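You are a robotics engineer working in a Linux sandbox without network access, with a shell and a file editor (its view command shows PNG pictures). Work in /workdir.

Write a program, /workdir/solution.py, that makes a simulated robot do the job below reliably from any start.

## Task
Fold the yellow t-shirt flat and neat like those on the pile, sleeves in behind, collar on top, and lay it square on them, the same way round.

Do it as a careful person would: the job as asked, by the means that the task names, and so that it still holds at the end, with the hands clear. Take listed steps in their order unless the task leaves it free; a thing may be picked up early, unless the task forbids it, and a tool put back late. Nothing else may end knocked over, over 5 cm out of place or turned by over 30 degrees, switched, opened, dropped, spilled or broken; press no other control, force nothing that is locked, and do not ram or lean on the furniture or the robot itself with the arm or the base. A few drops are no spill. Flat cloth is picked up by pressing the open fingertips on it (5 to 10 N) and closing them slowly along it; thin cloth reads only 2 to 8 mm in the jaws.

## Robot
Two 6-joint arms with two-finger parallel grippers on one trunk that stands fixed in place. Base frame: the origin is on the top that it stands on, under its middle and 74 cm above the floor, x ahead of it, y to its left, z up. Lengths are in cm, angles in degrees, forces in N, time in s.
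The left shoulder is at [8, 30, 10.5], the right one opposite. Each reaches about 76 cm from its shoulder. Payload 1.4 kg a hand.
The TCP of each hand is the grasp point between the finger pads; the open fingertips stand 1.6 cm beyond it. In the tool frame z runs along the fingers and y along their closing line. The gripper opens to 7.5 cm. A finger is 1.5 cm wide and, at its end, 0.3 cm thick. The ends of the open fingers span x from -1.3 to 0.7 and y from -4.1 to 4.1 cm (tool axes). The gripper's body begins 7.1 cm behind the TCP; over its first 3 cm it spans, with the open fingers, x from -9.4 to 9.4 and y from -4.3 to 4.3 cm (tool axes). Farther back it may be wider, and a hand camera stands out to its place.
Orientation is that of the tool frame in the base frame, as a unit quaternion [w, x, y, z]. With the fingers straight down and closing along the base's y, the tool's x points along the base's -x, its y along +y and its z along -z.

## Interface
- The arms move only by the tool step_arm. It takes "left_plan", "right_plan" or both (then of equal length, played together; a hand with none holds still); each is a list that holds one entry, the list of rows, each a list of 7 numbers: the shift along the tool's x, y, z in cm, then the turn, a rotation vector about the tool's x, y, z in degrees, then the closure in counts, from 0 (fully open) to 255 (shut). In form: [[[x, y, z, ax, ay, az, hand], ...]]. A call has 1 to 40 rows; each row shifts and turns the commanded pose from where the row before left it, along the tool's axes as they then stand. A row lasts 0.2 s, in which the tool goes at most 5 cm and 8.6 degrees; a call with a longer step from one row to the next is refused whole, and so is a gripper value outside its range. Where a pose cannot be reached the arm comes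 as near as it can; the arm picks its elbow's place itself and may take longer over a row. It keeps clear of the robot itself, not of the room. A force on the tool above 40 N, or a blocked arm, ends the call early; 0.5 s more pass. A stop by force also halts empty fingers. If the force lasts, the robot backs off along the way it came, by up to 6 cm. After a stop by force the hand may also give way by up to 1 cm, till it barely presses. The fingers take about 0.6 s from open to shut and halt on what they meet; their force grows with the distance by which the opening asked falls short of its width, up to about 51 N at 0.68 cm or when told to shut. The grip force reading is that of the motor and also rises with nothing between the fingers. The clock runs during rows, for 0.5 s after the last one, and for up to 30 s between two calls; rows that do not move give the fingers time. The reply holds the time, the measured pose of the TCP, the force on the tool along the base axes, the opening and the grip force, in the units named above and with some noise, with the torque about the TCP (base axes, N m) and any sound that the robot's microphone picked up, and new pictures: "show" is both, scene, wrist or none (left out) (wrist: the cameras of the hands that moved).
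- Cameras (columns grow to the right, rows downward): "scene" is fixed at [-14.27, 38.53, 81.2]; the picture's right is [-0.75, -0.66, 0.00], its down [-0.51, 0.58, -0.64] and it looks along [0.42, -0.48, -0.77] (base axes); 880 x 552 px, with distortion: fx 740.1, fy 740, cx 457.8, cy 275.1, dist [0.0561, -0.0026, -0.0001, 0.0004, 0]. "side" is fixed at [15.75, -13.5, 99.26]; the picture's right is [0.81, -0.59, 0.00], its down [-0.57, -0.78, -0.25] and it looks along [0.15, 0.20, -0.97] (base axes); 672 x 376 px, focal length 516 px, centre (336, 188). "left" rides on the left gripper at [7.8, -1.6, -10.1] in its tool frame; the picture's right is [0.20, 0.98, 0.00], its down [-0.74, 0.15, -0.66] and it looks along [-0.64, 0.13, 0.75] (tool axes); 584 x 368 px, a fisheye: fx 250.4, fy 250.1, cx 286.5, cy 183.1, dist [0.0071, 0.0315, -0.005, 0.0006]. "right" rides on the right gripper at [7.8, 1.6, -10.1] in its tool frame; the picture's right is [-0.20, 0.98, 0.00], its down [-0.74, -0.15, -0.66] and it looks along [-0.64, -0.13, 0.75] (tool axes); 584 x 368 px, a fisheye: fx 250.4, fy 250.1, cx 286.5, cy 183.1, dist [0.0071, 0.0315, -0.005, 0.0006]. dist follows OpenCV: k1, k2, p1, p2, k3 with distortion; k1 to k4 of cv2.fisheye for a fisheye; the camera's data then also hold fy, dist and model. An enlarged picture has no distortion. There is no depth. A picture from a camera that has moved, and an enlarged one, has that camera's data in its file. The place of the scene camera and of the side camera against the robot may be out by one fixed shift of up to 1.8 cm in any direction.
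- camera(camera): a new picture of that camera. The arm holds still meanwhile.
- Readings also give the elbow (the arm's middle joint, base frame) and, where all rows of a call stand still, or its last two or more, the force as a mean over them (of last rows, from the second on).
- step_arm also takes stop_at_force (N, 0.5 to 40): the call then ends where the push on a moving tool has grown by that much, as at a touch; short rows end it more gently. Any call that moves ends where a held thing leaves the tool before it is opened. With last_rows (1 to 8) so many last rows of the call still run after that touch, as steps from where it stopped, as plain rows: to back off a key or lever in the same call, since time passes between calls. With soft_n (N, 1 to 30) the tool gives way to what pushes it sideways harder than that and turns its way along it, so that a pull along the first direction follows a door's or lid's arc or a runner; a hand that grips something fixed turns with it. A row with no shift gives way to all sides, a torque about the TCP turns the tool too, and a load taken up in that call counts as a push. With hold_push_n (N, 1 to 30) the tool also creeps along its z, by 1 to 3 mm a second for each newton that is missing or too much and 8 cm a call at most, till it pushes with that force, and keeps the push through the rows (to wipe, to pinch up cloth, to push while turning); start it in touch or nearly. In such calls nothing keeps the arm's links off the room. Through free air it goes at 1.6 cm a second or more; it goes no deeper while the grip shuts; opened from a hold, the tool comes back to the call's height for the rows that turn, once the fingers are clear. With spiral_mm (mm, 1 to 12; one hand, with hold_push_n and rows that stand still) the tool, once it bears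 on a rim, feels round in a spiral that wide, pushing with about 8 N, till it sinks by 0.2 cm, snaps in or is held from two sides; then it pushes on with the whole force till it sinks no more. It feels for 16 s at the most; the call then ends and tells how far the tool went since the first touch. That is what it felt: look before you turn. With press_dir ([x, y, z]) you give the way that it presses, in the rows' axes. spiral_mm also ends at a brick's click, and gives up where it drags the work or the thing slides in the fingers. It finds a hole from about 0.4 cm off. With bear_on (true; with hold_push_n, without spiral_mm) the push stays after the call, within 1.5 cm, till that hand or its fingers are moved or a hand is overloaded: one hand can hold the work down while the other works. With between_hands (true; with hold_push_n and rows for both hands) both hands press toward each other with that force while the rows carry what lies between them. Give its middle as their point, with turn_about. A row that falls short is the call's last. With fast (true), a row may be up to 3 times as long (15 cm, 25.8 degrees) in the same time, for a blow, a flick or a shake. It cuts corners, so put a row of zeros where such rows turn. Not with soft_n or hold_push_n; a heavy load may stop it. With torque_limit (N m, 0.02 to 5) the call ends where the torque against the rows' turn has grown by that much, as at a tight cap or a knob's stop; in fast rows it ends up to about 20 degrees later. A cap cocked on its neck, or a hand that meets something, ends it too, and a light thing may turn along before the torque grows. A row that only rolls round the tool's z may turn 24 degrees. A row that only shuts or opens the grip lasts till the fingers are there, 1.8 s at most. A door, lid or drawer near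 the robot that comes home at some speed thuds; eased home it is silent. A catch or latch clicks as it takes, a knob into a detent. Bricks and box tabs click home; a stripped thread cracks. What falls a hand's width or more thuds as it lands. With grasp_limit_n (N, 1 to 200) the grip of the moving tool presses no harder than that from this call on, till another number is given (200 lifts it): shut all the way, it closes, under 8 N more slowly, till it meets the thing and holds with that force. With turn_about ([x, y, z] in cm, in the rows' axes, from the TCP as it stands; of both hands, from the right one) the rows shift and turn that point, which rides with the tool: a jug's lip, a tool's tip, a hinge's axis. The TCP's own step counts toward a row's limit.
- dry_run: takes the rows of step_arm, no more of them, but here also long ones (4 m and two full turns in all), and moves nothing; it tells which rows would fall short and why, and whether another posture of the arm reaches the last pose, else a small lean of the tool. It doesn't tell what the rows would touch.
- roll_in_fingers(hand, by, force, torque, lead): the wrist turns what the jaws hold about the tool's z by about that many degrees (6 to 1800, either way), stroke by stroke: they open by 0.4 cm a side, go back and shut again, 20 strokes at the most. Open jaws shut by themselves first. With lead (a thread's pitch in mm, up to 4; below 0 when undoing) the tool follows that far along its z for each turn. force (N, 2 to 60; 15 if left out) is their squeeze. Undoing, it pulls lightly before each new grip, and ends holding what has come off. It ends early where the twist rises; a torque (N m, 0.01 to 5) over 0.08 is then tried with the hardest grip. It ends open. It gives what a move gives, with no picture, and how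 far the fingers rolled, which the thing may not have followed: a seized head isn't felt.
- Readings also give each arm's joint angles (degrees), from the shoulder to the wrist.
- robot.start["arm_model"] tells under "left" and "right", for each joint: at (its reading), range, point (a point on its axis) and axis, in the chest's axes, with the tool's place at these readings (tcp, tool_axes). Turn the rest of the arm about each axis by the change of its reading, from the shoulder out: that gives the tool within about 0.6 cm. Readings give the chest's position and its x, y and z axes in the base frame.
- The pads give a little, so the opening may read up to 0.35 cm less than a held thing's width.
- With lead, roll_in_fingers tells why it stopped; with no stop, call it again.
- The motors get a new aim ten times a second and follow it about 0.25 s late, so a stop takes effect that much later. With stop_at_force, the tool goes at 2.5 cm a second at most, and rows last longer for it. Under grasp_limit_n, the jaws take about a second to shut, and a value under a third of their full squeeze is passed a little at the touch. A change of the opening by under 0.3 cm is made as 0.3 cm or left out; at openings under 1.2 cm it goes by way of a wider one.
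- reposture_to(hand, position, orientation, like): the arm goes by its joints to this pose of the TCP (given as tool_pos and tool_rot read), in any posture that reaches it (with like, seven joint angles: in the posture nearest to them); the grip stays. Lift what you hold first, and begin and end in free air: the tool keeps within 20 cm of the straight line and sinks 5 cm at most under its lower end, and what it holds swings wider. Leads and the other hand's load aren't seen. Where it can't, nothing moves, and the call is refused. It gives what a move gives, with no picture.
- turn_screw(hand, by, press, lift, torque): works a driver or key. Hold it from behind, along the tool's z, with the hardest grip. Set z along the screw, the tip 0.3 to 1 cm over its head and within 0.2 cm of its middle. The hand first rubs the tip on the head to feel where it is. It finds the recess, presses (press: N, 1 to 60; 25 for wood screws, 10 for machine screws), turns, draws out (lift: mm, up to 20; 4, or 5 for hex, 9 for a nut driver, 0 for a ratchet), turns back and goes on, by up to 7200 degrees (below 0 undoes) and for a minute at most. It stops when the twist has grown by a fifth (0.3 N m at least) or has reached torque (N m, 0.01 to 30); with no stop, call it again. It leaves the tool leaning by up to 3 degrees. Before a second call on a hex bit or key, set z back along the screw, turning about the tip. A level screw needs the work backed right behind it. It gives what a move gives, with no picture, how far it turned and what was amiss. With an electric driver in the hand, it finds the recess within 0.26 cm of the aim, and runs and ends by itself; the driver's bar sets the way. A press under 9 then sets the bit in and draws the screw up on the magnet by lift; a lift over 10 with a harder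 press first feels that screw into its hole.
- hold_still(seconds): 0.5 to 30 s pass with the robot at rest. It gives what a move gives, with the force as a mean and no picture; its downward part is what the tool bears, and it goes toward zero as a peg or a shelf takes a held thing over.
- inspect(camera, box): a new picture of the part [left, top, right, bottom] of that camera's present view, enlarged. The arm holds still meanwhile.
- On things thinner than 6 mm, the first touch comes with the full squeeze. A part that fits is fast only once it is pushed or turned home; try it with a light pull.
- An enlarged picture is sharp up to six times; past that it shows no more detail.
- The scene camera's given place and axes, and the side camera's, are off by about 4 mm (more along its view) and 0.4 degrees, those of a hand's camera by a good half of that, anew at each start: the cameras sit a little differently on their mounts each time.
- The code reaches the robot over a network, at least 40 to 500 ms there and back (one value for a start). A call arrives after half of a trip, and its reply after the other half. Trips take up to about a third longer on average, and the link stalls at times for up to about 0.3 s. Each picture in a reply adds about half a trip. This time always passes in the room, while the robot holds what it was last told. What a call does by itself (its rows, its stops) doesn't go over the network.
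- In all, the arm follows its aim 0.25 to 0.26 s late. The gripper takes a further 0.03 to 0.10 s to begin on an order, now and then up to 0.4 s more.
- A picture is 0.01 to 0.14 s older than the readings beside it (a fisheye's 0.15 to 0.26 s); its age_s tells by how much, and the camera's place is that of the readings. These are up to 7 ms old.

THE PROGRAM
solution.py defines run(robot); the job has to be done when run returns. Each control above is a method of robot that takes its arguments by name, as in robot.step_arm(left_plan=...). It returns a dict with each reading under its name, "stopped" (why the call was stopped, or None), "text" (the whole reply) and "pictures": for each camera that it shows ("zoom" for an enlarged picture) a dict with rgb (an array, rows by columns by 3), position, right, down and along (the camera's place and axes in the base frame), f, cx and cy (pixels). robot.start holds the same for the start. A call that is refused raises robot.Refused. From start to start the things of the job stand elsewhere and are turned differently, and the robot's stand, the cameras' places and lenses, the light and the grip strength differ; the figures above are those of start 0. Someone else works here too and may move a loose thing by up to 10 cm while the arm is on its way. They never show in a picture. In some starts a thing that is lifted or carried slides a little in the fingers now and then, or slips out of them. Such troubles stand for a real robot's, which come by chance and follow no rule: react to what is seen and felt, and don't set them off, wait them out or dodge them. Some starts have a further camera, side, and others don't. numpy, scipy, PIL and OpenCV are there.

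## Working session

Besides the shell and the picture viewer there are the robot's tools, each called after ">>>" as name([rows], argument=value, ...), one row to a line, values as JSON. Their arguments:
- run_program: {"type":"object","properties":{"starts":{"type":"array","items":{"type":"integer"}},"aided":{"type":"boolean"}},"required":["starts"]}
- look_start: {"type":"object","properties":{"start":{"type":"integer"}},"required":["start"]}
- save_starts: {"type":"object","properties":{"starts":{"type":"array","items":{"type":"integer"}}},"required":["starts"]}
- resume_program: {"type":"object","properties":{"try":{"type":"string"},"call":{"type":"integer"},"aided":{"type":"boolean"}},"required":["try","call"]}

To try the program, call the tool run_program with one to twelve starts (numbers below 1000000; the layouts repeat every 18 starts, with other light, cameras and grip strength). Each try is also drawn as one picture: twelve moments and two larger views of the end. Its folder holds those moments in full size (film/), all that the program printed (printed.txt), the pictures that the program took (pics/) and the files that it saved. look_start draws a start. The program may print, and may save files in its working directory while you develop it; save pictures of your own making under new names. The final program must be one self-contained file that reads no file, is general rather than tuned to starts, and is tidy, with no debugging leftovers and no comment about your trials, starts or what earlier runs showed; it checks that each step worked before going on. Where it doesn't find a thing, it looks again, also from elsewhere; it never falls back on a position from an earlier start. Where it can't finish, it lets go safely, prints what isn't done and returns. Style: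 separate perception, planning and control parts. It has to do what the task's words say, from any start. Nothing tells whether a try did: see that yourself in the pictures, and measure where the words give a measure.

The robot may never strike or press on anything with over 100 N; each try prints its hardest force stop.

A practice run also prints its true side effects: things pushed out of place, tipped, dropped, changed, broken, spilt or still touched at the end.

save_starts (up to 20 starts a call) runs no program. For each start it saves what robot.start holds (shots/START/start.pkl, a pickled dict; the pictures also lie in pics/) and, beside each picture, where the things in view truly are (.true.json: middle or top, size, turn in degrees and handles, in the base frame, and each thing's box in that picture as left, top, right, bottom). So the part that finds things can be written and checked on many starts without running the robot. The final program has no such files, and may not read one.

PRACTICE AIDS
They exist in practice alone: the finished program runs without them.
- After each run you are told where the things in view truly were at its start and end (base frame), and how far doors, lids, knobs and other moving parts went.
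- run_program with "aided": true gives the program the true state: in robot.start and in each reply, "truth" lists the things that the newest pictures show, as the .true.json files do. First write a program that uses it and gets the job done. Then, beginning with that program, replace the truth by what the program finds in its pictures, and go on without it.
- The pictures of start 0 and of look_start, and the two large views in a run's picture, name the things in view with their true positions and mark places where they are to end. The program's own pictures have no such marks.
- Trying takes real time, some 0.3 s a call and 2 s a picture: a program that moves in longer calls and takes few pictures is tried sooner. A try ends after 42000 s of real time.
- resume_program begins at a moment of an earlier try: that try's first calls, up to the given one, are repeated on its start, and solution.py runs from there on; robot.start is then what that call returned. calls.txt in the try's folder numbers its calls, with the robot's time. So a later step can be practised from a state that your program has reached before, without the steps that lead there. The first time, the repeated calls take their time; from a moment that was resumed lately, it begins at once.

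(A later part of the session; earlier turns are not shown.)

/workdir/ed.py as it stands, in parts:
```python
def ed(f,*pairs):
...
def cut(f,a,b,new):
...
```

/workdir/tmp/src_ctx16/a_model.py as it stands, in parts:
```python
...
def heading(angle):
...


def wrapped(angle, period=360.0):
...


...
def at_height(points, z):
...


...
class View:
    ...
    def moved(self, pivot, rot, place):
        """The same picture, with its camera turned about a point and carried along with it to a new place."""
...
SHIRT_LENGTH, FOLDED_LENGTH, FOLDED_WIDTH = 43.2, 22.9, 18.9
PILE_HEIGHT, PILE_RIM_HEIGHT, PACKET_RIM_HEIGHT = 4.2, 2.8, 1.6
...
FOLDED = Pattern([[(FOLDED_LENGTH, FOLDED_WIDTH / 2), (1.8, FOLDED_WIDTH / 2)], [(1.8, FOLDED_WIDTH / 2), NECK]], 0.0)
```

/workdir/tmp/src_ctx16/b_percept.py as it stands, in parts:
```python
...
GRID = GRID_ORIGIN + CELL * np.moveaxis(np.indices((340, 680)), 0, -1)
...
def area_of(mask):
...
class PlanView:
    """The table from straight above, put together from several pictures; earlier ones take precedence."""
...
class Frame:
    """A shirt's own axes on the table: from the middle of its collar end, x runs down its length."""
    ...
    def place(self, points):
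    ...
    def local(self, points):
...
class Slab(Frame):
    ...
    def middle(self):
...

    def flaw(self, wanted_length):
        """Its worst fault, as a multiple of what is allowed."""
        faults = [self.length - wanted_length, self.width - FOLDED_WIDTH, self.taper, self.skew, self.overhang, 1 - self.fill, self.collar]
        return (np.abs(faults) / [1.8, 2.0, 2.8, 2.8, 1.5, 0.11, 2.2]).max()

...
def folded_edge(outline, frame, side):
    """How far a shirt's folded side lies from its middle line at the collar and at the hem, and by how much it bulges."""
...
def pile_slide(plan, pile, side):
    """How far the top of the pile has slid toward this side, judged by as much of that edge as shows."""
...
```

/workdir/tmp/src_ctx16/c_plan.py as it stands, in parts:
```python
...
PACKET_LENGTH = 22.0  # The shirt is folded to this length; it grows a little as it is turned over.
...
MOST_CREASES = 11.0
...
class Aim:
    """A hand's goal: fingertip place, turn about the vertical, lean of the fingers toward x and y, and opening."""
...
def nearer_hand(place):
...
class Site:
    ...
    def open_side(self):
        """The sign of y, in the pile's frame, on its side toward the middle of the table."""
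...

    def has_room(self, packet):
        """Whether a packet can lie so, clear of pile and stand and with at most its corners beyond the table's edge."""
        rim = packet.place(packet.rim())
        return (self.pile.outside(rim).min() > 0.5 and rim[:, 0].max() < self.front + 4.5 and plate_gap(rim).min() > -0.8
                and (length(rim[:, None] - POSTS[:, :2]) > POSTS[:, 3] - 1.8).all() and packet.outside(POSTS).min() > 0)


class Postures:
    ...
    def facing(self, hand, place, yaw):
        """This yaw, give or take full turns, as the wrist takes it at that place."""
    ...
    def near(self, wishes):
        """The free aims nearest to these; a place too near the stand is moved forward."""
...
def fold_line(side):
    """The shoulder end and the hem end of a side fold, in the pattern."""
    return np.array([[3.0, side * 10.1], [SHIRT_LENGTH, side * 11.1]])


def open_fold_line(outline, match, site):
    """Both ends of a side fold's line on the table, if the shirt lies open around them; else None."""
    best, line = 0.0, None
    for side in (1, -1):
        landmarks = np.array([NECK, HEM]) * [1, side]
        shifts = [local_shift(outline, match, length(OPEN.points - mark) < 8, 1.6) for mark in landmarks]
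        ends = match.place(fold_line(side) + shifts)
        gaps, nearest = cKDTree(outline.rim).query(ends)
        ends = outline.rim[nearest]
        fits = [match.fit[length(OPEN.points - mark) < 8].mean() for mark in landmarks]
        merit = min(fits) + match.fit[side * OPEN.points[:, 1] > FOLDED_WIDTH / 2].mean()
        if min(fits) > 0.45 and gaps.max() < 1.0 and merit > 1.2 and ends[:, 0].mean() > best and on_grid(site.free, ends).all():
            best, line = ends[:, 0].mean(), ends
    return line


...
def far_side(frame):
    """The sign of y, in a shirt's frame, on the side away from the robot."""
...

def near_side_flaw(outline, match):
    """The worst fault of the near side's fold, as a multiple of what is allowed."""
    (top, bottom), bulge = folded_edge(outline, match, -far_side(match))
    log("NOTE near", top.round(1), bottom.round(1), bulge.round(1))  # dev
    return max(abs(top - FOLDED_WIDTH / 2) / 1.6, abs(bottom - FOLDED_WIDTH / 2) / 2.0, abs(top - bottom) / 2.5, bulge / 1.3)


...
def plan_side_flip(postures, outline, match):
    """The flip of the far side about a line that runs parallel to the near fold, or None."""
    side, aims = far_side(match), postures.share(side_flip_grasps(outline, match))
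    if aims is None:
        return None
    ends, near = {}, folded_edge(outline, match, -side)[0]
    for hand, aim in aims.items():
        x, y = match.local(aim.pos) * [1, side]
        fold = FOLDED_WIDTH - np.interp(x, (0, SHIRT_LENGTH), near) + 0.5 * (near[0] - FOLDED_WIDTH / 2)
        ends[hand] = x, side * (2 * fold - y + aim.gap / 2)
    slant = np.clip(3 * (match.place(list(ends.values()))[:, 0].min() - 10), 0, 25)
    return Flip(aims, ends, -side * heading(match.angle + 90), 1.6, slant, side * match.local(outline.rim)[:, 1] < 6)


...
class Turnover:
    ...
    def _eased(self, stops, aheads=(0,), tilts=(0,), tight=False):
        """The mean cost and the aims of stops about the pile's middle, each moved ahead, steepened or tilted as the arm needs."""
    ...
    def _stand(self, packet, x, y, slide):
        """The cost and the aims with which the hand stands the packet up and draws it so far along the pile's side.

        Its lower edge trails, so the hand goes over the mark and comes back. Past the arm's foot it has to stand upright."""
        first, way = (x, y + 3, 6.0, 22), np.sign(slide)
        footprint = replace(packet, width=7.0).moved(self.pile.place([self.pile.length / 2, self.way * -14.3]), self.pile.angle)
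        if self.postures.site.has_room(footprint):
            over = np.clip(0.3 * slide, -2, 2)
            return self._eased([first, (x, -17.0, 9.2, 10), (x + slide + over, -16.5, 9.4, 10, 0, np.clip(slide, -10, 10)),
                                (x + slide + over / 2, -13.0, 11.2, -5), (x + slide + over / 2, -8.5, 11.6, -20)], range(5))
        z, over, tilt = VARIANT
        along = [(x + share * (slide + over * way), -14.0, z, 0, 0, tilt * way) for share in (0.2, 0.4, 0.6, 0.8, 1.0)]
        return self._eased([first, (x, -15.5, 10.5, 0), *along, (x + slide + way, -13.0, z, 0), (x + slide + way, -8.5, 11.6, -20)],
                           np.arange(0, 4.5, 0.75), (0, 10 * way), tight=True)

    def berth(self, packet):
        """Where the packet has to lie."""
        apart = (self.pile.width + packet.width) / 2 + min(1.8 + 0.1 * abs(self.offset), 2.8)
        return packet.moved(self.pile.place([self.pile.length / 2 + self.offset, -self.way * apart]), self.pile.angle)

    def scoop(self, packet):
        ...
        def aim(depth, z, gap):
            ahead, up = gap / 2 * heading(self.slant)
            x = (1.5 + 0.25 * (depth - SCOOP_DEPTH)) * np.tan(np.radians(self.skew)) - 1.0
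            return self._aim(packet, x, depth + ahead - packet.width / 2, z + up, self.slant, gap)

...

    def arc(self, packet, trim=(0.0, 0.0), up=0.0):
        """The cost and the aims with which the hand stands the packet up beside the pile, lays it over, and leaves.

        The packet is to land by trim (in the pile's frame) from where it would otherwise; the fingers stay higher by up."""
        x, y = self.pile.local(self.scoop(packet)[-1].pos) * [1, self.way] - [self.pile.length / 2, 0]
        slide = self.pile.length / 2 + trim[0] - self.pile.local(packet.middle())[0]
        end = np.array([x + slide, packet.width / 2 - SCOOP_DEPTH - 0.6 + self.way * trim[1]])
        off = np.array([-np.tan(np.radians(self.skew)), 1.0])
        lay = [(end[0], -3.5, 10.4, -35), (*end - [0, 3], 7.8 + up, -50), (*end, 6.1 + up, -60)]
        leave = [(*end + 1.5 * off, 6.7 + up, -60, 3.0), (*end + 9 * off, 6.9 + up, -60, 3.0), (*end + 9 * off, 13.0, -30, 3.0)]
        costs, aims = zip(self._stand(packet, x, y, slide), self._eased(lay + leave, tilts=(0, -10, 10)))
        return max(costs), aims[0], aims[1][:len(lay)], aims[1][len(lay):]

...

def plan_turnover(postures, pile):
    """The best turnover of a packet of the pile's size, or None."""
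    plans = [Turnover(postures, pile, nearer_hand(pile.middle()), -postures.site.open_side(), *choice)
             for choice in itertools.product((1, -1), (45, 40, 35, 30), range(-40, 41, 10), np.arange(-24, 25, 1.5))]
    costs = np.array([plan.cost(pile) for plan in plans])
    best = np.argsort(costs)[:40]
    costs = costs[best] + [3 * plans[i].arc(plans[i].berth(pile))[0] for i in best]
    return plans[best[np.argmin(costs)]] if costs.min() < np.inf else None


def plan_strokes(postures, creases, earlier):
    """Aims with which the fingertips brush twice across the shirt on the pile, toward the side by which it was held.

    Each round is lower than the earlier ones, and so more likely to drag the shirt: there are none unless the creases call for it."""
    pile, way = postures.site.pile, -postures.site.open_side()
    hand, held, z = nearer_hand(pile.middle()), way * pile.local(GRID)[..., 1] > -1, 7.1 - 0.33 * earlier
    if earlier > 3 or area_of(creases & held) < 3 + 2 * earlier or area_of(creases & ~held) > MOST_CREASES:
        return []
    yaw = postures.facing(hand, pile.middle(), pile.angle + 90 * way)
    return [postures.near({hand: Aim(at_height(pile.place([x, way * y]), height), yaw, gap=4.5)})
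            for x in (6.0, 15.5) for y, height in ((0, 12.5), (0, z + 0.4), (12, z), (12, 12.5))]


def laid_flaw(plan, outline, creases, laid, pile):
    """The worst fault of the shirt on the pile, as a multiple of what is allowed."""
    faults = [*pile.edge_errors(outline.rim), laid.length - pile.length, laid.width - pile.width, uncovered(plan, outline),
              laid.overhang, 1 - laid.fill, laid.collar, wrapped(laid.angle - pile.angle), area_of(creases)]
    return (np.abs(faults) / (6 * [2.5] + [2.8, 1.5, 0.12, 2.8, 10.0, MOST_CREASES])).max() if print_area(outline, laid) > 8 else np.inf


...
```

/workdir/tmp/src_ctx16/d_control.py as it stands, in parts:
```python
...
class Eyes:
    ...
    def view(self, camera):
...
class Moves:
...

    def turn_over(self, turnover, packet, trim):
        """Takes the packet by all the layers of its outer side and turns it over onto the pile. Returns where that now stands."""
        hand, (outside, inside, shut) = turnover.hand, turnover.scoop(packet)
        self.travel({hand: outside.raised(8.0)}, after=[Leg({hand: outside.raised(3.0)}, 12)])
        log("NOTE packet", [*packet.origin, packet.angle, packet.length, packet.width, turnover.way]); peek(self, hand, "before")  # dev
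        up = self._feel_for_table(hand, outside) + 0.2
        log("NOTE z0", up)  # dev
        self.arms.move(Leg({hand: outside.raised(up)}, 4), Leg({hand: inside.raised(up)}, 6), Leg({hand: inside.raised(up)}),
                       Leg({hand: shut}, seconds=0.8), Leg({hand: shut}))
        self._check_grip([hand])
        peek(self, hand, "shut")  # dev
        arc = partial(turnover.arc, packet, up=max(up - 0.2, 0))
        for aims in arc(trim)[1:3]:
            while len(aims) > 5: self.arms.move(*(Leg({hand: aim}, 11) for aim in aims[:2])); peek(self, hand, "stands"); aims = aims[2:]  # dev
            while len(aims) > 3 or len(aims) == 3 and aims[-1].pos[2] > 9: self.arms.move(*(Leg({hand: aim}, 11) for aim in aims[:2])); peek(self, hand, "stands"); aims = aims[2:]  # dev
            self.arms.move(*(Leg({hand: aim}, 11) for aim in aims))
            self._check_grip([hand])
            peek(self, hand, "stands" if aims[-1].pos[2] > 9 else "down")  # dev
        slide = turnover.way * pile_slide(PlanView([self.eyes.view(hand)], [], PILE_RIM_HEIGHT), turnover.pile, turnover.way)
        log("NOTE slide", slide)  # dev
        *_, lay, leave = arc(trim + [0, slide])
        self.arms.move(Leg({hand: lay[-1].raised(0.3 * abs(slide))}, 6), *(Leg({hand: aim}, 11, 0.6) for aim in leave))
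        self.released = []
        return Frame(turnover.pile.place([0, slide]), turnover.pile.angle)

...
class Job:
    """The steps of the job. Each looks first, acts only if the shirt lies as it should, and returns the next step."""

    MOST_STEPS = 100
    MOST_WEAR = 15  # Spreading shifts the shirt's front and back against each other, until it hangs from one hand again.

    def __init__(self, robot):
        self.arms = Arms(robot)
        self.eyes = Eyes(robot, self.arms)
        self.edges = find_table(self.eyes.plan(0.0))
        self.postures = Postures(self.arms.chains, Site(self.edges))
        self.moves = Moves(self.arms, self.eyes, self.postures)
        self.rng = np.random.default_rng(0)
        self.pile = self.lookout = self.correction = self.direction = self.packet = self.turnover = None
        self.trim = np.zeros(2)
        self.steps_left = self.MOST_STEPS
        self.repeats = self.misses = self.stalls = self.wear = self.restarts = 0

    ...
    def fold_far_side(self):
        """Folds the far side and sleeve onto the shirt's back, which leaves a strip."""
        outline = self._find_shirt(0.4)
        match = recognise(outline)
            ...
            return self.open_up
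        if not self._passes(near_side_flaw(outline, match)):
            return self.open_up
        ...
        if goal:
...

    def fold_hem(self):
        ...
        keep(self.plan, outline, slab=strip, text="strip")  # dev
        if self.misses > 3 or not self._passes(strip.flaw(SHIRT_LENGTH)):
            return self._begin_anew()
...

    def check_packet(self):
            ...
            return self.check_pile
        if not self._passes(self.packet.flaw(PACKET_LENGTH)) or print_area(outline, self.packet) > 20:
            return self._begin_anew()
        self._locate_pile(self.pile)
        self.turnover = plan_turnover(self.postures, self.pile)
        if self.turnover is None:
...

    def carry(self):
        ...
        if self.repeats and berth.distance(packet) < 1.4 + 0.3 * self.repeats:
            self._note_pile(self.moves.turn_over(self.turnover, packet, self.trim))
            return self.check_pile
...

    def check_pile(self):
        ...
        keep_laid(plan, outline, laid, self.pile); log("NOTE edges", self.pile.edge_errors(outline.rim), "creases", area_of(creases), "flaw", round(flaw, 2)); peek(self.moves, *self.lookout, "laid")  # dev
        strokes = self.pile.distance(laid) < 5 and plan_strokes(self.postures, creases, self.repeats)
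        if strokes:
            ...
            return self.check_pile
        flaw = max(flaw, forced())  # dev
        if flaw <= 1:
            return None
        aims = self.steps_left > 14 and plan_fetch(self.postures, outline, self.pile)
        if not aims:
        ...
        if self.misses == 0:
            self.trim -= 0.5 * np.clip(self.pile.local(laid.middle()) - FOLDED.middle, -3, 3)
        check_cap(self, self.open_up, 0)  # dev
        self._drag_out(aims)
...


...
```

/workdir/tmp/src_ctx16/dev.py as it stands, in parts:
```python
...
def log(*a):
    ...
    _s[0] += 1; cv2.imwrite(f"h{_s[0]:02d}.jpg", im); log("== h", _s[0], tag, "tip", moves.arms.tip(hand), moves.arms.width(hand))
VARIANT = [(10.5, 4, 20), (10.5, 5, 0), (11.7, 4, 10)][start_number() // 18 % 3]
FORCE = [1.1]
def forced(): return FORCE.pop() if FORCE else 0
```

```bash
cd /workdir && cat > tmp/e.py <<'E'
from ed import *
ed('b','''    def flaw(self, wanted_length):
        """Its worst fault, as a multiple of what is allowed."""
        faults = [self.length - wanted_length, self.width - FOLDED_WIDTH, self.taper, self.skew, self.overhang, 1 - self.fill, self.collar]
''','''    def flaw(self, wanted_length, fold_shift):
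        """Its worst fault, as a multiple of what is allowed."""
        faults = [self.length - wanted_length, self.width - FOLDED_WIDTH, self.taper, self.skew, self.overhang, 1 - self.fill,
                  self.collar + fold_shift]
''')
ed('c','''    def has_room(self, packet):''','''    def fold_shift(self):
        """The y, in a face-down shirt's frame, midway between its side folds. It allows for the collar's sag as the shirt is turned over."""
        return -0.6 * self.open_side()

    def has_room(self, packet):''',
'[[3.0, side * 10.1], [SHIRT_LENGTH, side * 11.1]]','[[2.8, side * 9.5], [SHIRT_LENGTH, side * 10.6]]',
'match.place(fold_line(side) + shifts)','match.place(fold_line(side) + shifts - [0, site.fold_shift()])',
'''def near_side_flaw(outline, match):
    """The worst fault of the near side's fold, as a multiple of what is allowed."""
    (top, bottom), bulge = folded_edge(outline, match, -far_side(match))
    log("NOTE near", top.round(1), bottom.round(1), bulge.round(1))  # dev
    return max(abs(top - FOLDED_WIDTH / 2) / 1.6, abs(bottom - FOLDED_WIDTH / 2) / 2.0, abs(top - bottom) / 2.5, bulge / 1.3)
''','''def near_fold(match, site):
    """How far from its middle line a face-down shirt's near side should be folded."""
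    return FOLDED_WIDTH / 2 - far_side(match) * site.fold_shift()


def near_side_flaw(outline, match, site):
    """The worst fault of the near side's fold, as a multiple of what is allowed."""
    ends, bulge = folded_edge(outline, match, -far_side(match))
    top, bottom = ends - near_fold(match, site)
    log("NOTE near", *ends.round(1), bulge.round(1))  # dev
    return max(abs(top) / 1.5, abs(bottom) / 2.0, abs(top - bottom) / 2.5, bulge / 1.3)
''',
'0.5 * (near[0] - FOLDED_WIDTH / 2)','0.5 * (near[0] - near_fold(match, postures.site))',
'''        z, over, tilt = VARIANT
        along = [(x + share * (slide + over * way), -14.0, z, 0, 0, tilt * way) for share in (0.2, 0.4, 0.6, 0.8, 1.0)]
        return self._eased([first, (x, -15.5, 10.5, 0), *along, (x + slide + way, -13.0, z, 0), (x + slide + way, -8.5, 11.6, -20)],
''','''        along = [(x + share * (slide + 4 * way), -14.0, 11.7, 0, 0, 10 * way) for share in (0.2, 0.4, 0.6, 0.8, 1.0)]
        return self._eased([first, (x, -15.5, 10.5, 0), *along, (x + slide + way, -13.0, 11.7, 0), (x + slide + way, -8.5, 11.6, -20)],
''',
'''        apart = (self.pile.width + packet.width) / 2 + min(1.8 + 0.1 * abs(self.offset), 2.8)
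''','''        gap = min(1.8 + 0.1 * abs(self.offset) + 0.15 * abs(wrapped(self.pile.angle - self.postures.site.pile.angle)), 2.8)
        apart = (self.pile.width + packet.width) / 2 + gap
''',
'''np.tan(np.radians(self.skew)) - 1.0
''','''np.tan(np.radians(self.skew)) + packet.length / 2 - 11.7
''',
'''    def arc(self, packet, trim=(0.0, 0.0), up=0.0):''','''    def arc(self, packet, aside=0.0, up=0.0):''',
'''The packet is to land by trim (in the pile's frame) from where it would otherwise;''','''The packet is to land by aside (along the pile's y) from where it would otherwise;''',
'self.pile.length / 2 + trim[0] - self.pile.local','self.pile.length / 2 - self.pile.local',
'self.way * trim[1]','self.way * aside',
'''def plan_turnover(postures, pile):
    """The best turnover of a packet of the pile's size, or None."""
''','''def plan_turnover(postures, along, turn):
    """The best turnover of a packet of the pile's size, or None. It aims as if the pile lay shifted along itself and turned by so much."""
    pile = postures.site.pile
    pile = pile.moved(pile.middle() + along * heading(pile.angle), pile.angle + turn)
''',
'''              laid.overhang, 1 - laid.fill, laid.collar, wrapped(laid.angle - pile.angle), area_of(creases)]
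    return (np.abs(faults) / (6 * [2.5] + [2.8, 1.5, 0.12, 2.8, 10.0, MOST_CREASES])).max()''','''              laid.skew, laid.collar, laid.overhang, 1 - laid.fill, wrapped(laid.angle - pile.angle), area_of(creases)]
    return (np.abs(faults) / (9 * [2.5] + [1.5, 0.11, 9.0, MOST_CREASES])).max()''')
cut('c','def plan_strokes','def laid_flaw','''def plan_strokes(postures, laid, creases, earlier):
    """Aims with which the fingertips brush across the shirt on the pile, toward the side by which it was held and its corner there.

    Each round is lower than the earlier ones, and so more likely to drag the shirt: there are no more than the creases call for."""
    pile, way = postures.site.pile, -postures.site.open_side()
    hand, held, z = nearer_hand(pile.middle()), way * pile.local(GRID)[..., 1] > -1, max(7.1 - 0.33 * earlier, 6.1)
    smooth = area_of(creases & held) < 3 + 2 * earlier and abs(laid.skew) < 2
    if earlier > 4 or earlier and smooth or area_of(creases & ~held) > MOST_CREASES:
        return []
    yaw = postures.facing(hand, pile.middle(), pile.angle + 90 * way)
    return [postures.near({hand: Aim(at_height(pile.place([x, way * y]), height), yaw, gap=4.5)})
            for start, end in ((5.5, 5.5), (12.5, 12.5), (16.0, 21.0))
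            for x, y, height in ((start, 0, 12.5), (start, 0, z + 0.4), (end, 12, z), (end, 12, 12.5))]


''')
ed('d','def turn_over(self, turnover, packet, trim):','def turn_over(self, turnover, packet, aside):',
'for aims in arc(trim)[1:3]:','for aims in arc(aside)[1:3]:',
'''        slide = turnover.way * pile_slide(PlanView([self.eyes.view(hand)], [], PILE_RIM_HEIGHT), turnover.pile, turnover.way)
''','''        pile = self.postures.site.pile
        slide = turnover.way * pile_slide(PlanView([self.eyes.view(hand)], [], PILE_RIM_HEIGHT), pile, turnover.way)
''',
'arc(trim + [0, slide])','arc(aside + slide)',
'return Frame(turnover.pile.place([0, slide]), turnover.pile.angle)','return Frame(pile.place([0, slide]), pile.angle)',
'MOST_STEPS = 100','MOST_STEPS = 140',
'''        self.trim = np.zeros(2)
''','''        self.trim = np.zeros(3)  # Shift and turn, in the pile's frame, against the errors of earlier lays.
''',
'self.wear = self.restarts = 0','self.wear = self.restarts = self.fetches = 0',
'near_side_flaw(outline, match))','near_side_flaw(outline, match, self.postures.site))',
'strip.flaw(SHIRT_LENGTH)','strip.flaw(SHIRT_LENGTH, self.postures.site.fold_shift())',
'self.packet.flaw(PACKET_LENGTH)','self.packet.flaw(PACKET_LENGTH, self.postures.site.fold_shift())',
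'plan_turnover(self.postures, self.pile)','plan_turnover(self.postures, self.trim[0], self.trim[2])',
'self.turnover, packet, self.trim))','self.turnover, packet, self.trim[1]))',
'plan_strokes(self.postures, creases, self.repeats)','plan_strokes(self.postures, laid, creases, self.repeats)',
'''        flaw = max(flaw, forced())  # dev
        if flaw <= 1:
''','''        if flaw <= min(1 + 0.1 * self.fetches, 1.2):
''',
'aims = self.steps_left > 14 and plan_fetch','aims = self.steps_left > 45 and plan_fetch',
'''            self.trim -= 0.5 * np.clip(self.pile.local(laid.middle()) - FOLDED.middle, -3, 3)
''','''            error = np.r_[self.pile.local(laid.middle()) - FOLDED.middle, wrapped(laid.angle - self.pile.angle)]
            self.trim, self.fetches = np.clip(self.trim - 0.5 * error, (-2, -2, -6), (2, 2, 6)), self.fetches + 1
''')
cut('dev.py','VARIANT =',None,'')
E
PYTHONPATH=. python tmp/e.py && python build.py && grep -n "plan_turnover\|\.arc(" tmp/t5.py fake.py; timeout 550 python fake.py 8 heap,up,first,strip,pack,piled 2>&1 | tail -20
```

```text
tmp/t5.py:9:        t0=time.time(); T=plan_turnover(P,pile)
tmp/t5.py:11:        b=T.berth(pile); c,a1,a2,a3=T.arc(b); a2=a2+a3
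t 25.2 left WALL 59.7
t 25.2 right WALL 59.7
shove left [19. 12. -0.] [16. 11. -0.] 7
shove right [ 18. -15.  -0.] [ 18. -16.  -0.] 7
shove left [26. 11. -0.] [38. 15. -1.] -26
shove right [ 28. -16.  -0.] [ 28. -10.  -0.] -26
t 68.4 right WALL 59.9
shove left [34. 12. -1.] [38. 23. -1.] 97
shove left [40. 24. -1.] [39. 30. -1.] 45
shove left [37. 28. -1.] [37. 31. -1.] 0
```

```bash
cd /workdir && python tmp/res.py 046 | cut -c1-200 | awk '/start(277|331|295|313|259|241)/{p=1} /start(89|96|207|189|171|225|153) /{p=0} p' | head -90; cat tmp/t5.py
```

```text
## runs/046_start241 Not done: cap.
   slab [ 34.6 -21.9] 110.6 packet 21.3x19.2 tp-1.1 sk-1.6 ov0.7 f0.95 c-0.4
   NOTE turnover (1, 45, 0, (16.5))
   shut [ 29.1 -23.7   2.3] 0.8 [ 20.4 -14.9   2.1] [ 22.4 -21.7   1.5] [ 28.4 -14.5   1.4] [ 27.5 -21.7   1.4] [ 19.6 -19.5   0.2]
   stands [ 28.3 -12.3  10.5] 0.76 [ 19.2 -14.2   1.9] [ 21.1 -12.9   8.3] [ 27.5 -13.1   1.5] [ 26.3 -12.8   8.3] [ 18.8 -15.1   4.2]
   stands [ 20.  -11.5  10.9] 0.76 [ 13.5 -14.3   1.2] [ 13.3 -12.5   8.3] [ 21.5 -12.2   2.1] [ 18.2 -11.7   8.3] [ 14.2 -16.1   3.4]
   stands [ 11.1 -12.3  10.9] 0.76 [ 12.9 -13.7   1.8] [  6.  -14.3   7.1] [ 15.5 -10.8   4.5] [  9.8 -12.5   7.8] [ 14.9 -16.3   4.8]
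   stands [  9.6 -12.2  10.4] 0.76 [ 13.  -13.8   2.1] [  3.7 -13.9   6.9] [ 13.2 -10.2   4.7] [  8.  -12.4   7.3] [ 14.1 -16.    6.2]
   stands [ 9.5 -7.7 11.4] 0.76 [ 13.1 -13.7   2.4] [ 3.3 -9.8  8.2] [13.2 -9.6  4.7] [ 8.2 -8.8  8.3] [ 12.8 -14.8   6.8]
   PILE [-0.   0.1] 0.0
   down [10.   3.5  6.5] 0.74 [  7.4 -10.6   5.2] [3.3 0.9 5.5] [12.2 -4.6  5.7] [8.8 0.7 5.4] [ 6.  -6.4  4.5]
   NOTE slide 0.0
   TRUE edges [ 2.6 -2.4  0.9 -1.8] centre [ 2.2 -1.3] neck [ 5.8 -6.4] hem [  7.2 -10.6] [3.3 1.4] top 12.1
   NOTE edges [ 1.3 -2.9  1.4 -0.3] creases 24.3125 flaw 2.21
   TRUE edges [ 2.7 -1.3  1.   0.8] centre [ 2.5 -0.6] neck [ 5.4 -5.2] hem [ 6.6 -9.5] [3.3 1.5] top 9.0
   NOTE edges [ 1.4 -2.8  1.8  1.3] creases 13.4375 flaw 1.64
   TRUE edges [ 2.5 -1.2  1.   0.9] centre [ 2.5 -0.4] neck [ 5.4 -5. ] hem [ 6.5 -9.4] [3.2 1.6] top 8.9
   NOTE edges [ 1.5 -2.8  1.9  1.4] creases 7.625 flaw 1.5
## runs/046_start259 Not done: cap.
   slab [ 34.5 -25.5] 99.6 packet 22.2x18.9 tp0.0 sk-0.9 ov0.4 f0.95 c0.0
   NOTE turnover (1, 45, 0, (16.5))
   shut [ 29.2 -23.1   2.1] 0.78 [ 21.1 -11.7   1.8] [ 22.8 -21.3   1.3] [ 28.7 -13.9   1. ] [ 28.5 -21.9   1.4] [ 19.  -18.    0.3]
   stands [ 28.4 -12.3  10.3] 0.75 [ 20.6 -11.4   2. ] [ 21.6 -13.1   8.2] [ 28.1 -13.    1.2] [ 27.2 -12.9   8.9] [ 18.6 -15.9   3.5]
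   stands [ 20.4 -11.9  12. ] 0.75 [ 14.8 -10.5   1.6] [ 13.9 -12.4   9.5] [ 21.1 -13.3   2.8] [ 19.3 -12.5  10.3] [ 14.1 -15.1   3.5]
   stands [ 12.  -11.1  11.8] 0.75 [ 12.1 -10.1   2.1] [  7.2 -13.9   9.6] [ 15.4 -10.4   4.6] [ 10.9 -11.8  10.1] [ 13.9 -14.7   3.3]
   PILE [-0.1  0. ] 0.0
   stands [  9.7 -11.8  11.8] 0.75 [11.6 -9.2  2.1] [  4.2 -13.4   8.8] [ 13.5 -10.5   5.7] [  8.5 -12.4  10. ] [ 13.4 -13.4   4.9]
   stands [ 9.6 -7.7 11.4] 0.75 [11.7 -9.3  2.1] [ 3.9 -9.6  8.5] [13.7 -9.6  5.1] [ 8.8 -8.8  9.6] [ 13.3 -13.2   5. ]
   down [9.9 3.3 6.3] 0.78 [10.8 -9.5  3.1] [3.7 0.9 5. ] [12.5 -4.3  4.9] [9.3 1.5 5.6] [ 5.5 -7.6  4.3]
   NOTE slide 0.0
   TRUE edges [ 3.2 -1.6  2.5 -0.2] centre [ 3.  -1.6] neck [ 5.6 -7.6] hem [10.9 -9.5] [3.9 1. ] top 9.5
   NOTE edges [ 1.  -3.4  2.1  0.7] creases 33.9375 flaw 3.09
## runs/046_start277 Not done: cap.
   slab [ 36.  -23.5] 111.1 packet 21.4x19.4 tp-1.6 sk-1.3 ov0.3 f0.93 c-0.8
   NOTE turnover (1, 45, 0, (16.5))
   shut [ 29.1 -23.7   2.2] 0.81 [ 20.8 -14.7   1.2] [ 22.7 -22.    0.7] [ 28.6 -15.9   1.6] [ 27.5 -22.    1. ] [ 19.6 -19.9   0.2]
   stands [ 28.4 -12.5  10.4] 0.78 [ 20.3 -13.8   1.5] [ 21.5 -13.    8. ] [ 28.1 -13.1   2.2] [ 26.4 -13.3   7.6] [ 19.1 -13.5   4.7]
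   stands [ 20.5 -12.   10.5] 0.78 [ 14.8 -13.1   1. ] [ 13.8 -12.1   8.6] [ 20.3 -12.9   2.5] [ 19.3 -13.1   6.9] [ 13.4 -12.9   2.9]
   stands [ 12.1 -11.1  10.3] 0.78 [ 12.8 -12.7   1.2] [  6.7 -13.2   8.6] [ 14.5 -12.2   4.2] [ 13.  -12.2   7.3] [ 12.8 -13.5   3.2]
   stands [  9.2 -11.4  10.5] 0.78 [ 12.2 -12.2   1.1] [  4.1 -13.4   7.2] [ 12.3 -11.4   5. ] [ 10.8 -12.4   7.5] [ 12.8 -12.7   3.1]
   stands [ 9.6 -7.4 11.4] 0.78 [ 12.1 -12.1   1.1] [ 3.7 -8.9  8.1] [ 12.1 -10.5   5.1] [ 10.9 -10.4   8.1] [ 12.4 -12.6   3.3]
   down [10.   4.2  6.3] 0.78 [ 9.  -9.   5.8] [4.1 1.4 4.8] [11.2 -3.5  5.8] [10.6 -0.8  6.6] [ 8.7 -7.3  4.9]
   NOTE slide 0.0
   TRUE edges [ 2.8 -1.9  2.9  0.7] centre [ 3.1 -0.9] neck [ 8.1 -7. ] hem [ 8.9 -8.9] [4.  1.7] top 9.0
   NOTE edges [ 1.5 -3.4  2.8  1.6] creases 17.8125 flaw 1.62
   TRUE edges [ 2.8 -1.9  2.9  0.6] centre [ 3.1 -0.8] neck [ 8.  -6.9] hem [ 8.8 -8.8] [4.  1.7] top 9.0
   NOTE edges [ 1.5 -3.4  2.9  1.9] creases 11.5 flaw 1.37
   TRUE edges [ 2.9 -1.8  2.9  0.9] centre [ 3.1 -0.8] neck [ 7.7 -6.7] hem [ 8.8 -8.7] [4.  1.7] top 9.0
   NOTE edges [ 1.5 -3.3  2.8  2. ] creases 9.125 flaw 1.41
## runs/046_start295 Not done: cap.
## runs/046_start313 Not done: cap.
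   slab [ 35.3 -23.7] 106.1 packet 20.9x19.3 tp-0.5 sk-0.6 ov0.4 f0.95 c-0.6
   NOTE turnover (1, 45, 0, (16.5))
   shut [ 29.5 -23.6   2.2] 0.84 [ 19.7 -13.8   1. ] [ 21.2 -23.5   0.8] [ 27.9 -14.6   1.2] [ 28.7 -22.4   1. ] [ 19.7 -20.4   0.2]
   stands [ 28.6 -12.7  10.1] 0.82 [ 19.  -13.4   1. ] [ 20.3 -14.6   8.3] [ 27.3 -13.    1.3] [ 27.5 -13.5   8.3] [ 19.  -15.9   5. ]
   stands [ 20.7 -12.2  12. ] 0.82 [ 13.1 -11.7   1.5] [ 12.6 -13.6   9.7] [ 20.5 -11.6   2.6] [ 19.5 -13.    9.9] [ 15.5 -15.9   5.6]
   stands [ 12.1 -11.1  11.6] 0.82 [ 12.3 -11.7   2.7] [  7.7 -15.    8.7] [15.  -8.5  4.9] [ 10.9 -11.5   9.7] [ 14.2 -15.8   6.2]
   stands [ 10.  -11.8  12.1] 0.82 [ 11.9 -11.5   2.8] [  5.3 -15.4   8.3] [12.  -7.8  6. ] [  8.9 -12.5  10. ] [ 12.9 -15.    7.2]
   stands [ 9.6 -7.9 11.3] 0.82 [ 11.9 -11.5   2.8] [  4.3 -11.8   8.2] [12.  -7.3  5. ] [ 8.8 -9.1  9.2] [ 12.1 -14.4   7.4]
   down [10.2  3.5  6.3] 0.82 [  8.1 -10.6   3.4] [2.3 0.3 5.2] [12.  -4.5  4.7] [9.6 1.  5.4] [ 4.5 -5.1  4.3]
   NOTE slide 0.03477282813528293
   TRUE edges [ 1.2 -2.3  1.   0.7] centre [ 2.  -0.3] neck [ 4.2 -4.4] hem [  8.2 -11.2] [2.5 1.2] top 8.9
   NOTE edges [ 0.8 -3.   1.7  1.3] creases 33.5625 flaw 3.05
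   TRUE edges [ 1.2 -2.2  1.2  1.2] centre [ 2.1 -0.1] neck [ 4.2 -4.3] hem [  8.2 -11.2] [2.5 1.2] top 8.2
   NOTE edges [ 0.7 -3.   1.9  1.7] creases 12.8125 flaw 1.41
## runs/046_start331 
   slab [ 35.7 -23.3] 111.6 packet 21.4x19.2 tp-0.6 sk-1.6 ov0.5 f0.94 c-0.8
   NOTE turnover (1, 45, 0, (16.5))
   shut [ 29.3 -23.3   2.1] 0.79 [ 19.3 -14.5   1.4] [ 21.9 -22.9   1.4] [ 27.6 -14.2   1. ] [ 28.2 -21.8   0.5] [ 19.8 -20.    0.2]
   stands [ 28.3 -12.3  10.3] 0.79 [ 19.  -14.6   1.3] [ 20.6 -14.    8.9] [ 27.4 -13.4   1. ] [ 27.  -13.5   7.3] [ 19.3 -14.4   4.4]
   stands [ 20.6 -12.   10.4] 0.79 [ 12.4 -12.4   0.9] [ 13.1 -12.6   9.4] [ 20.4 -13.    1.3] [ 19.4 -13.1   7.6] [ 13.6 -13.8   4.4]
   stands [ 12.  -11.2  10.3] 0.79 [ 12.2 -12.    0.7] [  7.  -14.    8.7] [15.  -9.6  4.1] [ 11.2 -11.9   8. ] [ 13.1 -13.    4.6]
   PILE [-0.5  0.5] -3.0
   stands [  9.5 -11.8  10.9] 0.79 [ 11.9 -11.7   1.2] [  4.  -14.4   7.7] [13.  -9.1  4.6] [  9.3 -12.4   7.9] [ 11.3 -12.    5.6]
   stands [ 9.5 -7.6 11.1] 0.79 [ 11.9 -11.7   1.2] [  3.3 -10.3   8.5] [13.1 -8.7  4.5] [ 9.1 -9.4  8.2] [ 10.7 -11.7   5.5]
   down [9.9 3.8 6.2] 0.79 [ 5.8 -9.7  3.9] [2.6 1.7 5.5] [11.7 -5.2  4.9] [9.8 0.7 5.2] [ 5.  -5.3  5. ]
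   NOTE slide 1.0959480249640996
   TRUE edges [ 1.6 -0.9  1.5  1.4] centre [ 2.3 -0. ] neck [ 5.2 -4.6] hem [ 6.2 -9.7] [2.8 2.2] top 9.0
   NOTE edges [ 0.6 -3.1  1.3  1.4] creases 31.5625 flaw 2.87
   TRUE edges [ 1.6 -0.8  1.5  1.9] centre [2.3 0.1] neck [ 4.8 -4.2] hem [ 6.2 -9.7] [2.8 2.2] top 7.8
   NOTE edges [ 0.5 -3.   1.2  1.7] creases 18.0625 flaw 1.64
   TRUE edges [ 1.6 -0.8  1.5  1.9] centre [2.3 0.2] neck [ 4.8 -4. ] hem [ 6.1 -9.7] [2.8 2.3] top 7.7
   NOTE edges [ 0.5 -3.   1.2  1.6] creases 14.625 flaw 1.5
   TRUE edges [ 1.5 -1.3  1.9  3.1] centre [2.2 1.4] neck [ 3.6 -0.1] hem [ 5.9 -9.4] [2.8 2.9] top 7.8
   NOTE edges [ 0.3 -1.8  1.6  2. ] creases 7.0 flaw 0.88
exec(open('devlib.py').read())
VARIANT=eval(os.environ.get("V","VARIANT"))
rng=np.random.default_rng(1)
for i in (map(int,sys.argv[2:]) if len(sys.argv)>2 else range(18)):
    pile0,site,P=layout(i)
    for k in range(int(sys.argv[1])):
        d=(rng.uniform(-1.5,1.5,2)+[-0.5,0.6],rng.uniform(-1,5)) if k else (np.array([-1.0,0.3]),1)
        pile=pile0.moved(pile0.middle()+d[0],pile0.angle+d[1]); P.site=Site(json.load(open(f'tmp/edges{i}.json')),pile)
        t0=time.time(); T=plan_turnover(P,pile)
        if T is None: print(i,'NONE'); continue
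        b=T.berth(pile); c,a1,a2,a3=T.arc(b); a2=a2+a3
        def f(a):
            R=orient(P.chains[T.hand],a.vector()[None])[0][0]; z=turned(R[:2,2],-pile.angle)
            return f"{(pile.local(a.pos)[1]*T.way):.1f}/{np.degrees(np.arctan2(z[1]*T.way,-R[2,2])):.0f}"
        print(i,'roll',T.roll,'sl',T.slant,'sk',T.skew,'off',T.offset,'c',round(c),'|',*map(f,a1),'|',*map(f,a2),f' {time.time()-t0:.0f}s')
```

```bash
cd /workdir && for s in 241 259 277 313 331; do echo $s; grep -n -B4 "NOTE packet" runs/046_start$s/log.txt | grep -v truth | cut -c1-220; done; ls runs/046_start277 | head -80 | tr '\n' ' '; grep -n "pile" runs/046_start277/log.txt | head -12
```

```text
241
359-   ON PILE [[20.3, -15.9], [21.6, -23.6], [28.0, -15.2], [27.2, -23.1], [19.4, -20.6]] {'centre': [23.1, 24.5, 1.1], 'corners': [[9.9, 20.7, 1.6], [28.5, 12.2, 2.1], [35.4, 29.4, 1.2], [18.8, 37.0, 0.5]], 'top_z': 4.
360-NOTE berth [ 0.8 -0.5] 1.143658491658698
361-t=257.8 rows 9 sim 3.5 real 30 
362-    left aim [ 18.   16.2   5.7 -19.8  15.3  42.3   7.5] err [-0.   0.3  0.1] w 7.5 F [-1.5, 3.1, -0.5]
363:NOTE packet [np.float64(12.165951863513294), np.float64(28.385250698731003), np.float64(-19.83993219671538), np.float64(21.319690753848292), np.float64(19.185570677384845), 1]
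259
371-   ON PILE [[20.7, -13.5], [22.4, -23.2], [28.3, -15.4], [28.1, -24.3], [18.7, -19.7]] {'centre': [23.2, 24.6, 1.2], 'corners': [[10.0, 20.7, 1.7], [28.0, 12.5, 3.1], [35.3, 28.9, 2.5], [18.1, 37.2, 1.4]], 'top_z': 3
372-NOTE berth [ 0.8 -0.4] -0.08549737881128294
373-t=220.3 rows 9 sim 2.8 real 29  stops so far: 1
374-    left aim [ 18.1  16.7   5.7 -21.1  16.2  42.    7.5] err [ 0.1  0.  -0.2] w 7.5 F [-1.2, 1.5, -1.5]
375:NOTE packet [np.float64(11.974832969342662), np.float64(28.975547051635232), np.float64(-21.06233356756072), np.float64(22.179619449859164), np.float64(18.889659550889096), 1]
277
363-   ON PILE [[20.5, -15.3], [21.9, -22.9], [28.2, -16.7], [27.0, -22.9], [19.1, -20.5]] {'centre': [22.8, 24.3, 1.2], 'corners': [[9.8, 20.9, 0.6], [27.0, 12.1, 2.1], [34.7, 28.9, 1.1], [18.7, 37.2, 1.1]], 'top_z': 4.
364-NOTE berth [ 0.9 -0.4] 0.5545289163124494
365-t=219.8 rows 9 sim 2.9 real 28  stops so far: 1
366-    left aim [ 17.8  16.1   5.7 -21.1  16.2  42.    7.5] err [ 0.1  0.1 -0.1] w 7.5 F [-1.8, 2.3, -0.4]
367:NOTE packet [np.float64(12.165840660452938), np.float64(28.505346008378506), np.float64(-21.054838427798927), np.float64(21.44800681424389), np.float64(19.410826503663188), 1]
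313
371-   ON PILE [[19.5, -13.7], [20.4, -23.4], [27.7, -14.9], [28.0, -22.9], [19.2, -20.3]] {'centre': [22.8, 24.8, 1.1], 'corners': [[10.1, 20.7, 1.0], [27.4, 12.6, 1.8], [34.9, 29.1, 1.8], [16.0, 36.6, 1.3]], 'top_z': 4
372-NOTE berth [ 0.8 -0.4] 0.0595352040132866
373-t=250.1 rows 9 sim 3.2 real 40 
374-    left aim [ 17.9  16.1   5.7 -20.8  15.9  42.1   7.5] err [ 0.4 -0.1 -0.3] w 7.5 F [-1.1, 3.5, -0.6]
375:NOTE packet [np.float64(12.455591161061012), np.float64(28.28025219966602), np.float64(-20.757573647332162), np.float64(20.9271343088933), np.float64(19.26533282992382), 1]
331
361-   ON PILE [[19.0, -14.8], [21.3, -23.3], [27.3, -14.7], [27.7, -22.2], [19.4, -20.3]] {'centre': [23.0, 24.8, 1.1], 'corners': [[9.8, 23.0, 1.2], [27.5, 12.3, 1.5], [34.8, 29.5, 1.2], [16.1, 36.7, 1.6]], 'top_z': 3.
362-NOTE berth [ 0.8 -0.3] 0.7312560436495801
363-t=246.3 rows 9 sim 3.2 real 35  stops so far: 1
364-    left aim [ 18.2  16.4   5.7 -20.   15.4  42.3   7.5] err [ 0.1  0.  -0.3] w 7.49 F [-1.2, 1.7, -1.1]
365:NOTE packet [np.float64(12.333216379177177), np.float64(28.606983496241114), np.float64(-20.003974379778956), np.float64(21.437348198516027), np.float64(19.16502760484083), 1]
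calls.txt film film.png h01.jpg h02.jpg h03.jpg h04.jpg h05.jpg h06.jpg h07.jpg h08.jpg h09.jpg h10.jpg h11.jpg log.txt pics printed.txt s01.jpg s01.npz s02.jpg s02.npz s03.jpg s03.npz s04.jpg s04.npz s05.jpg s05.npz s06.jpg s06.npz s07.jpg s07.npz s08.jpg s08.npz s09.jpg s09.npz s10.jpg s10.npz s11.jpg s11.npz s12.jpg s12.npz s13.jpg s13.npz s14.jpg s14.npz s15.jpg s15.npz s16.jpg s16.npz s17.jpg s17.npz s18.jpg s18.npz s19.jpg s19.npz s20.jpg s20.npz s21.jpg s21.npz s22.jpg s22.npz s23.jpg s23.npz s24.jpg s24.npz solution.py 1:      truth pile [14.0, 50.5, 3.1] 65.0
18:== s01 pile 55 0.80 [1.1 1.3] 2.9 []
23:== s02 pile [-0.5  1.3] 3.9 []
283:== s16 pile 58 0.86 [-0.   2.2] 2.4 []
288:== s17 pile [-0.3  1.4] 3.4 []
430:STEP check_pile 246.4
443:STEP check_pile 257.3
456:STEP check_pile 267.4
```

```bash
cd /workdir && grep -n " 21[0-9]\.\| 22[0-9]\.\| 23[0-9]\." runs/046_start277/calls.txt | cut -c1-150; sed -n 283,292p runs/046_start277/log.txt | cut -c1-200; sed -n 365,400p runs/046_start277/log.txt | grep -v truth | cut -c1-200; grep -n "^site" runs/046_start277/log.txt; cat mont.py; python mont.py tmp/a.jpg 3 584 runs/046_start277/h0[1-9].jpg
```

```text
113:113 210.9 s step_arm
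114:114 212.5 s step_arm
115:115 213.8 s step_arm
116:116 215.4 s step_arm
117:117 216.9 s step_arm
118:118 217.1 s camera
119:119 219.8 s step_arm
120:120 219.9 s camera
121:121 221.4 s step_arm
122:122 222.4 s step_arm
123:123 223.4 s step_arm
124:124 224.5 s step_arm
125:125 225.5 s step_arm
126:126 226.5 s step_arm
127:127 230.9 s step_arm
128:128 231.0 s camera
129:129 233.6 s step_arm
130:130 233.7 s camera
131:131 235.4 s step_arm
132:132 235.5 s camera
133:133 237.4 s step_arm
134:134 237.6 s camera
135:135 239.1 s step_arm
136:136 239.2 s camera
== s16 pile 58 0.86 [-0.   2.2] 2.4 []
t=170.5 rows 10 sim 3.1 real 2  stops so far: 1
    left aim [13.4 48.8  9.2 67.4 -3.8 -9.2  0. ] err [ 0.  -0.1  0.3] w 0.0 F [0.1, 1.6, 1.1]
      picture 38 left t=None
NOTE relocate 0.5 0.89
== s17 pile [-0.3  1.4] 3.4 []
NOTE correction [-3.9 -2.6  0.5 -2.6  2.2  1.5]
t=172.3 rows 4 sim 1.8 real 1  stops so far: 1
    left aim [ 31.   42.   14.  -10.    0.    0.    4.5] err [ 0.2 -0.5  0. ] w 4.51 F [-3.2, -2.1, -1.2]
    right aim [ 31.  -42.   14.   10.    0.    0.    4.5] err [-0.1  0.2  0.1] w 4.53 F [-2.8, 0.7, -1.2]
t=219.8 rows 9 sim 2.9 real 28  stops so far: 1
    left aim [ 17.8  16.1   5.7 -21.1  16.2  42.    7.5] err [ 0.1  0.1 -0.1] w 7.5 F [-1.8, 2.3, -0.4]
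NOTE packet [np.float64(12.165840660452938), np.float64(28.505346008378506), np.float64(-21.054838427798927), np.float64(21.44800681424389), np.float64(19.410826503663188), 1]
      picture 43 left t=None
== h 1 before tip [17.9 16.2  5.5] 7.5
t=221.4 rows 4 sim 1.6 real 16  stops so far: 1
    left aim [ 17.8  16.1   4.1 -21.1  16.2  42.    7.5] err [0.1 0.  0. ] w 7.5 F [-0.8, 3.1, 0.6]
t=222.4 rows 2 sim 1.0 real 13  stops so far: 1
    left aim [ 17.8  16.1   3.5 -21.1  16.2  42.    7.5] err [0.1 0.1 0.5] w 7.5 F [-0.5, 0.8, 0.5]
t=223.4 rows 2 sim 1.0 real 15  stops so far: 1
    left aim [ 17.8  16.1   2.9 -21.1  16.2  42.    7.5] err [ 0.2 -0.1  0.6] w 7.5 F [-0.9, -0.5, 1.2]
t=224.5 rows 2 sim 1.1 real 13  stops so far: 1
    left aim [ 17.8  16.1   2.3 -21.1  16.2  42.    7.5] err [ 0.2 -0.1  0.6] w 7.5 F [-0.6, -0.7, 1.0]
t=225.5 rows 2 sim 1.0 real 14  stops so far: 1
    left aim [ 17.8  16.1   1.7 -21.1  16.2  42.    7.5] err [ 0.2 -0.2  1. ] w 7.47 F [-0.6, -2.5, 5.0]
t=226.5 rows 2 sim 1.0 real 13  stops so far: 1
    left aim [ 17.8  16.1   1.1 -21.1  16.2  42.    7.5] err [ 0.2 -0.2  1.6] w 7.47 F [-0.7, -3.0, 8.0]
NOTE z0 0.20675561115450752
t=230.9 rows 16 sim 4.4 real 72  stops so far: 1
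    left aim [ 19.8  21.2   2.  -21.1  16.2  42.    0. ] err [0.2 0.4 0.2] w 0.81 F [-0.2, 2.6, -0.5]
      picture 44 left t=None
== h 2 shut tip [20.  21.6  2.2] 0.81
t=233.6 rows 8 sim 2.7 real 51  stops so far: 1
    left aim [ 23.8  31.4  10.5 -21.6   0.    0.    0. ] err [ 0.3  0.6 -0.1] w 0.78 F [-1.6, -0.3, -2.5]
      picture 45 left t=None
== h 3 stands tip [24.1 32.  10.4] 0.78
t=235.4 rows 5 sim 1.8 real 37  stops so far: 1
    left aim [ 16.4  36.   10.5 -24.3 -24.1  -5.9   0. ] err [ 0.7 -0.2  0. ] w 0.78 F [1.3, -0.8, 0.4]
      picture 46 left t=None
== h 4 stands tip [17.1 35.8 10.5] 0.78
t=237.4 rows 6 sim 2.0 real 40  stops so far: 1
28:site 44.75 (np.float64(-32.0), np.float64(32.0)) Slab(origin=array([ 3.4, 56. ]), angle=np.float64(338.89916019593437), length=22.9, width=18.9, taper=0.0, skew=0.0, overhang=0.0, fill=1.0, collar=0.0)
import cv2, numpy as np, sys
def mont(ims, cols, w, labels=None):
    out=[]
    h=None
    for i,im in enumerate(ims):
        if h is None: h=int(im.shape[0]*w/im.shape[1])
        s=min(w/im.shape[1],h/im.shape[0])
        r=cv2.resize(im,(int(im.shape[1]*s),int(im.shape[0]*s)),interpolation=cv2.INTER_AREA)
        c=np.zeros((h,w,3),np.uint8); c[:r.shape[0],:r.shape[1]]=r if r.ndim==3 else r[...,None]
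        if labels: cv2.putText(c,str(labels[i]),(4,16),0,0.5,(0,0,0),3); cv2.putText(c,str(labels[i]),(4,16),0,0.5,(255,255,255),1)
        out.append(c)
    while len(out)%cols: out.append(np.zeros_like(out[0]))
    return np.vstack([np.hstack(out[i:i+cols]) for i in range(0,len(out),cols)])
if __name__=='__main__':
    o,cols,w=sys.argv[1],int(sys.argv[2]),int(sys.argv[3])
    import os; fs=[f for f in sys.argv[4:] if os.path.exists(f)]
    cv2.imwrite(o,mont([cv2.imread(f) for f in fs],cols,w,['/'.join(f.split('/')[-3:]) for f in fs]))
```

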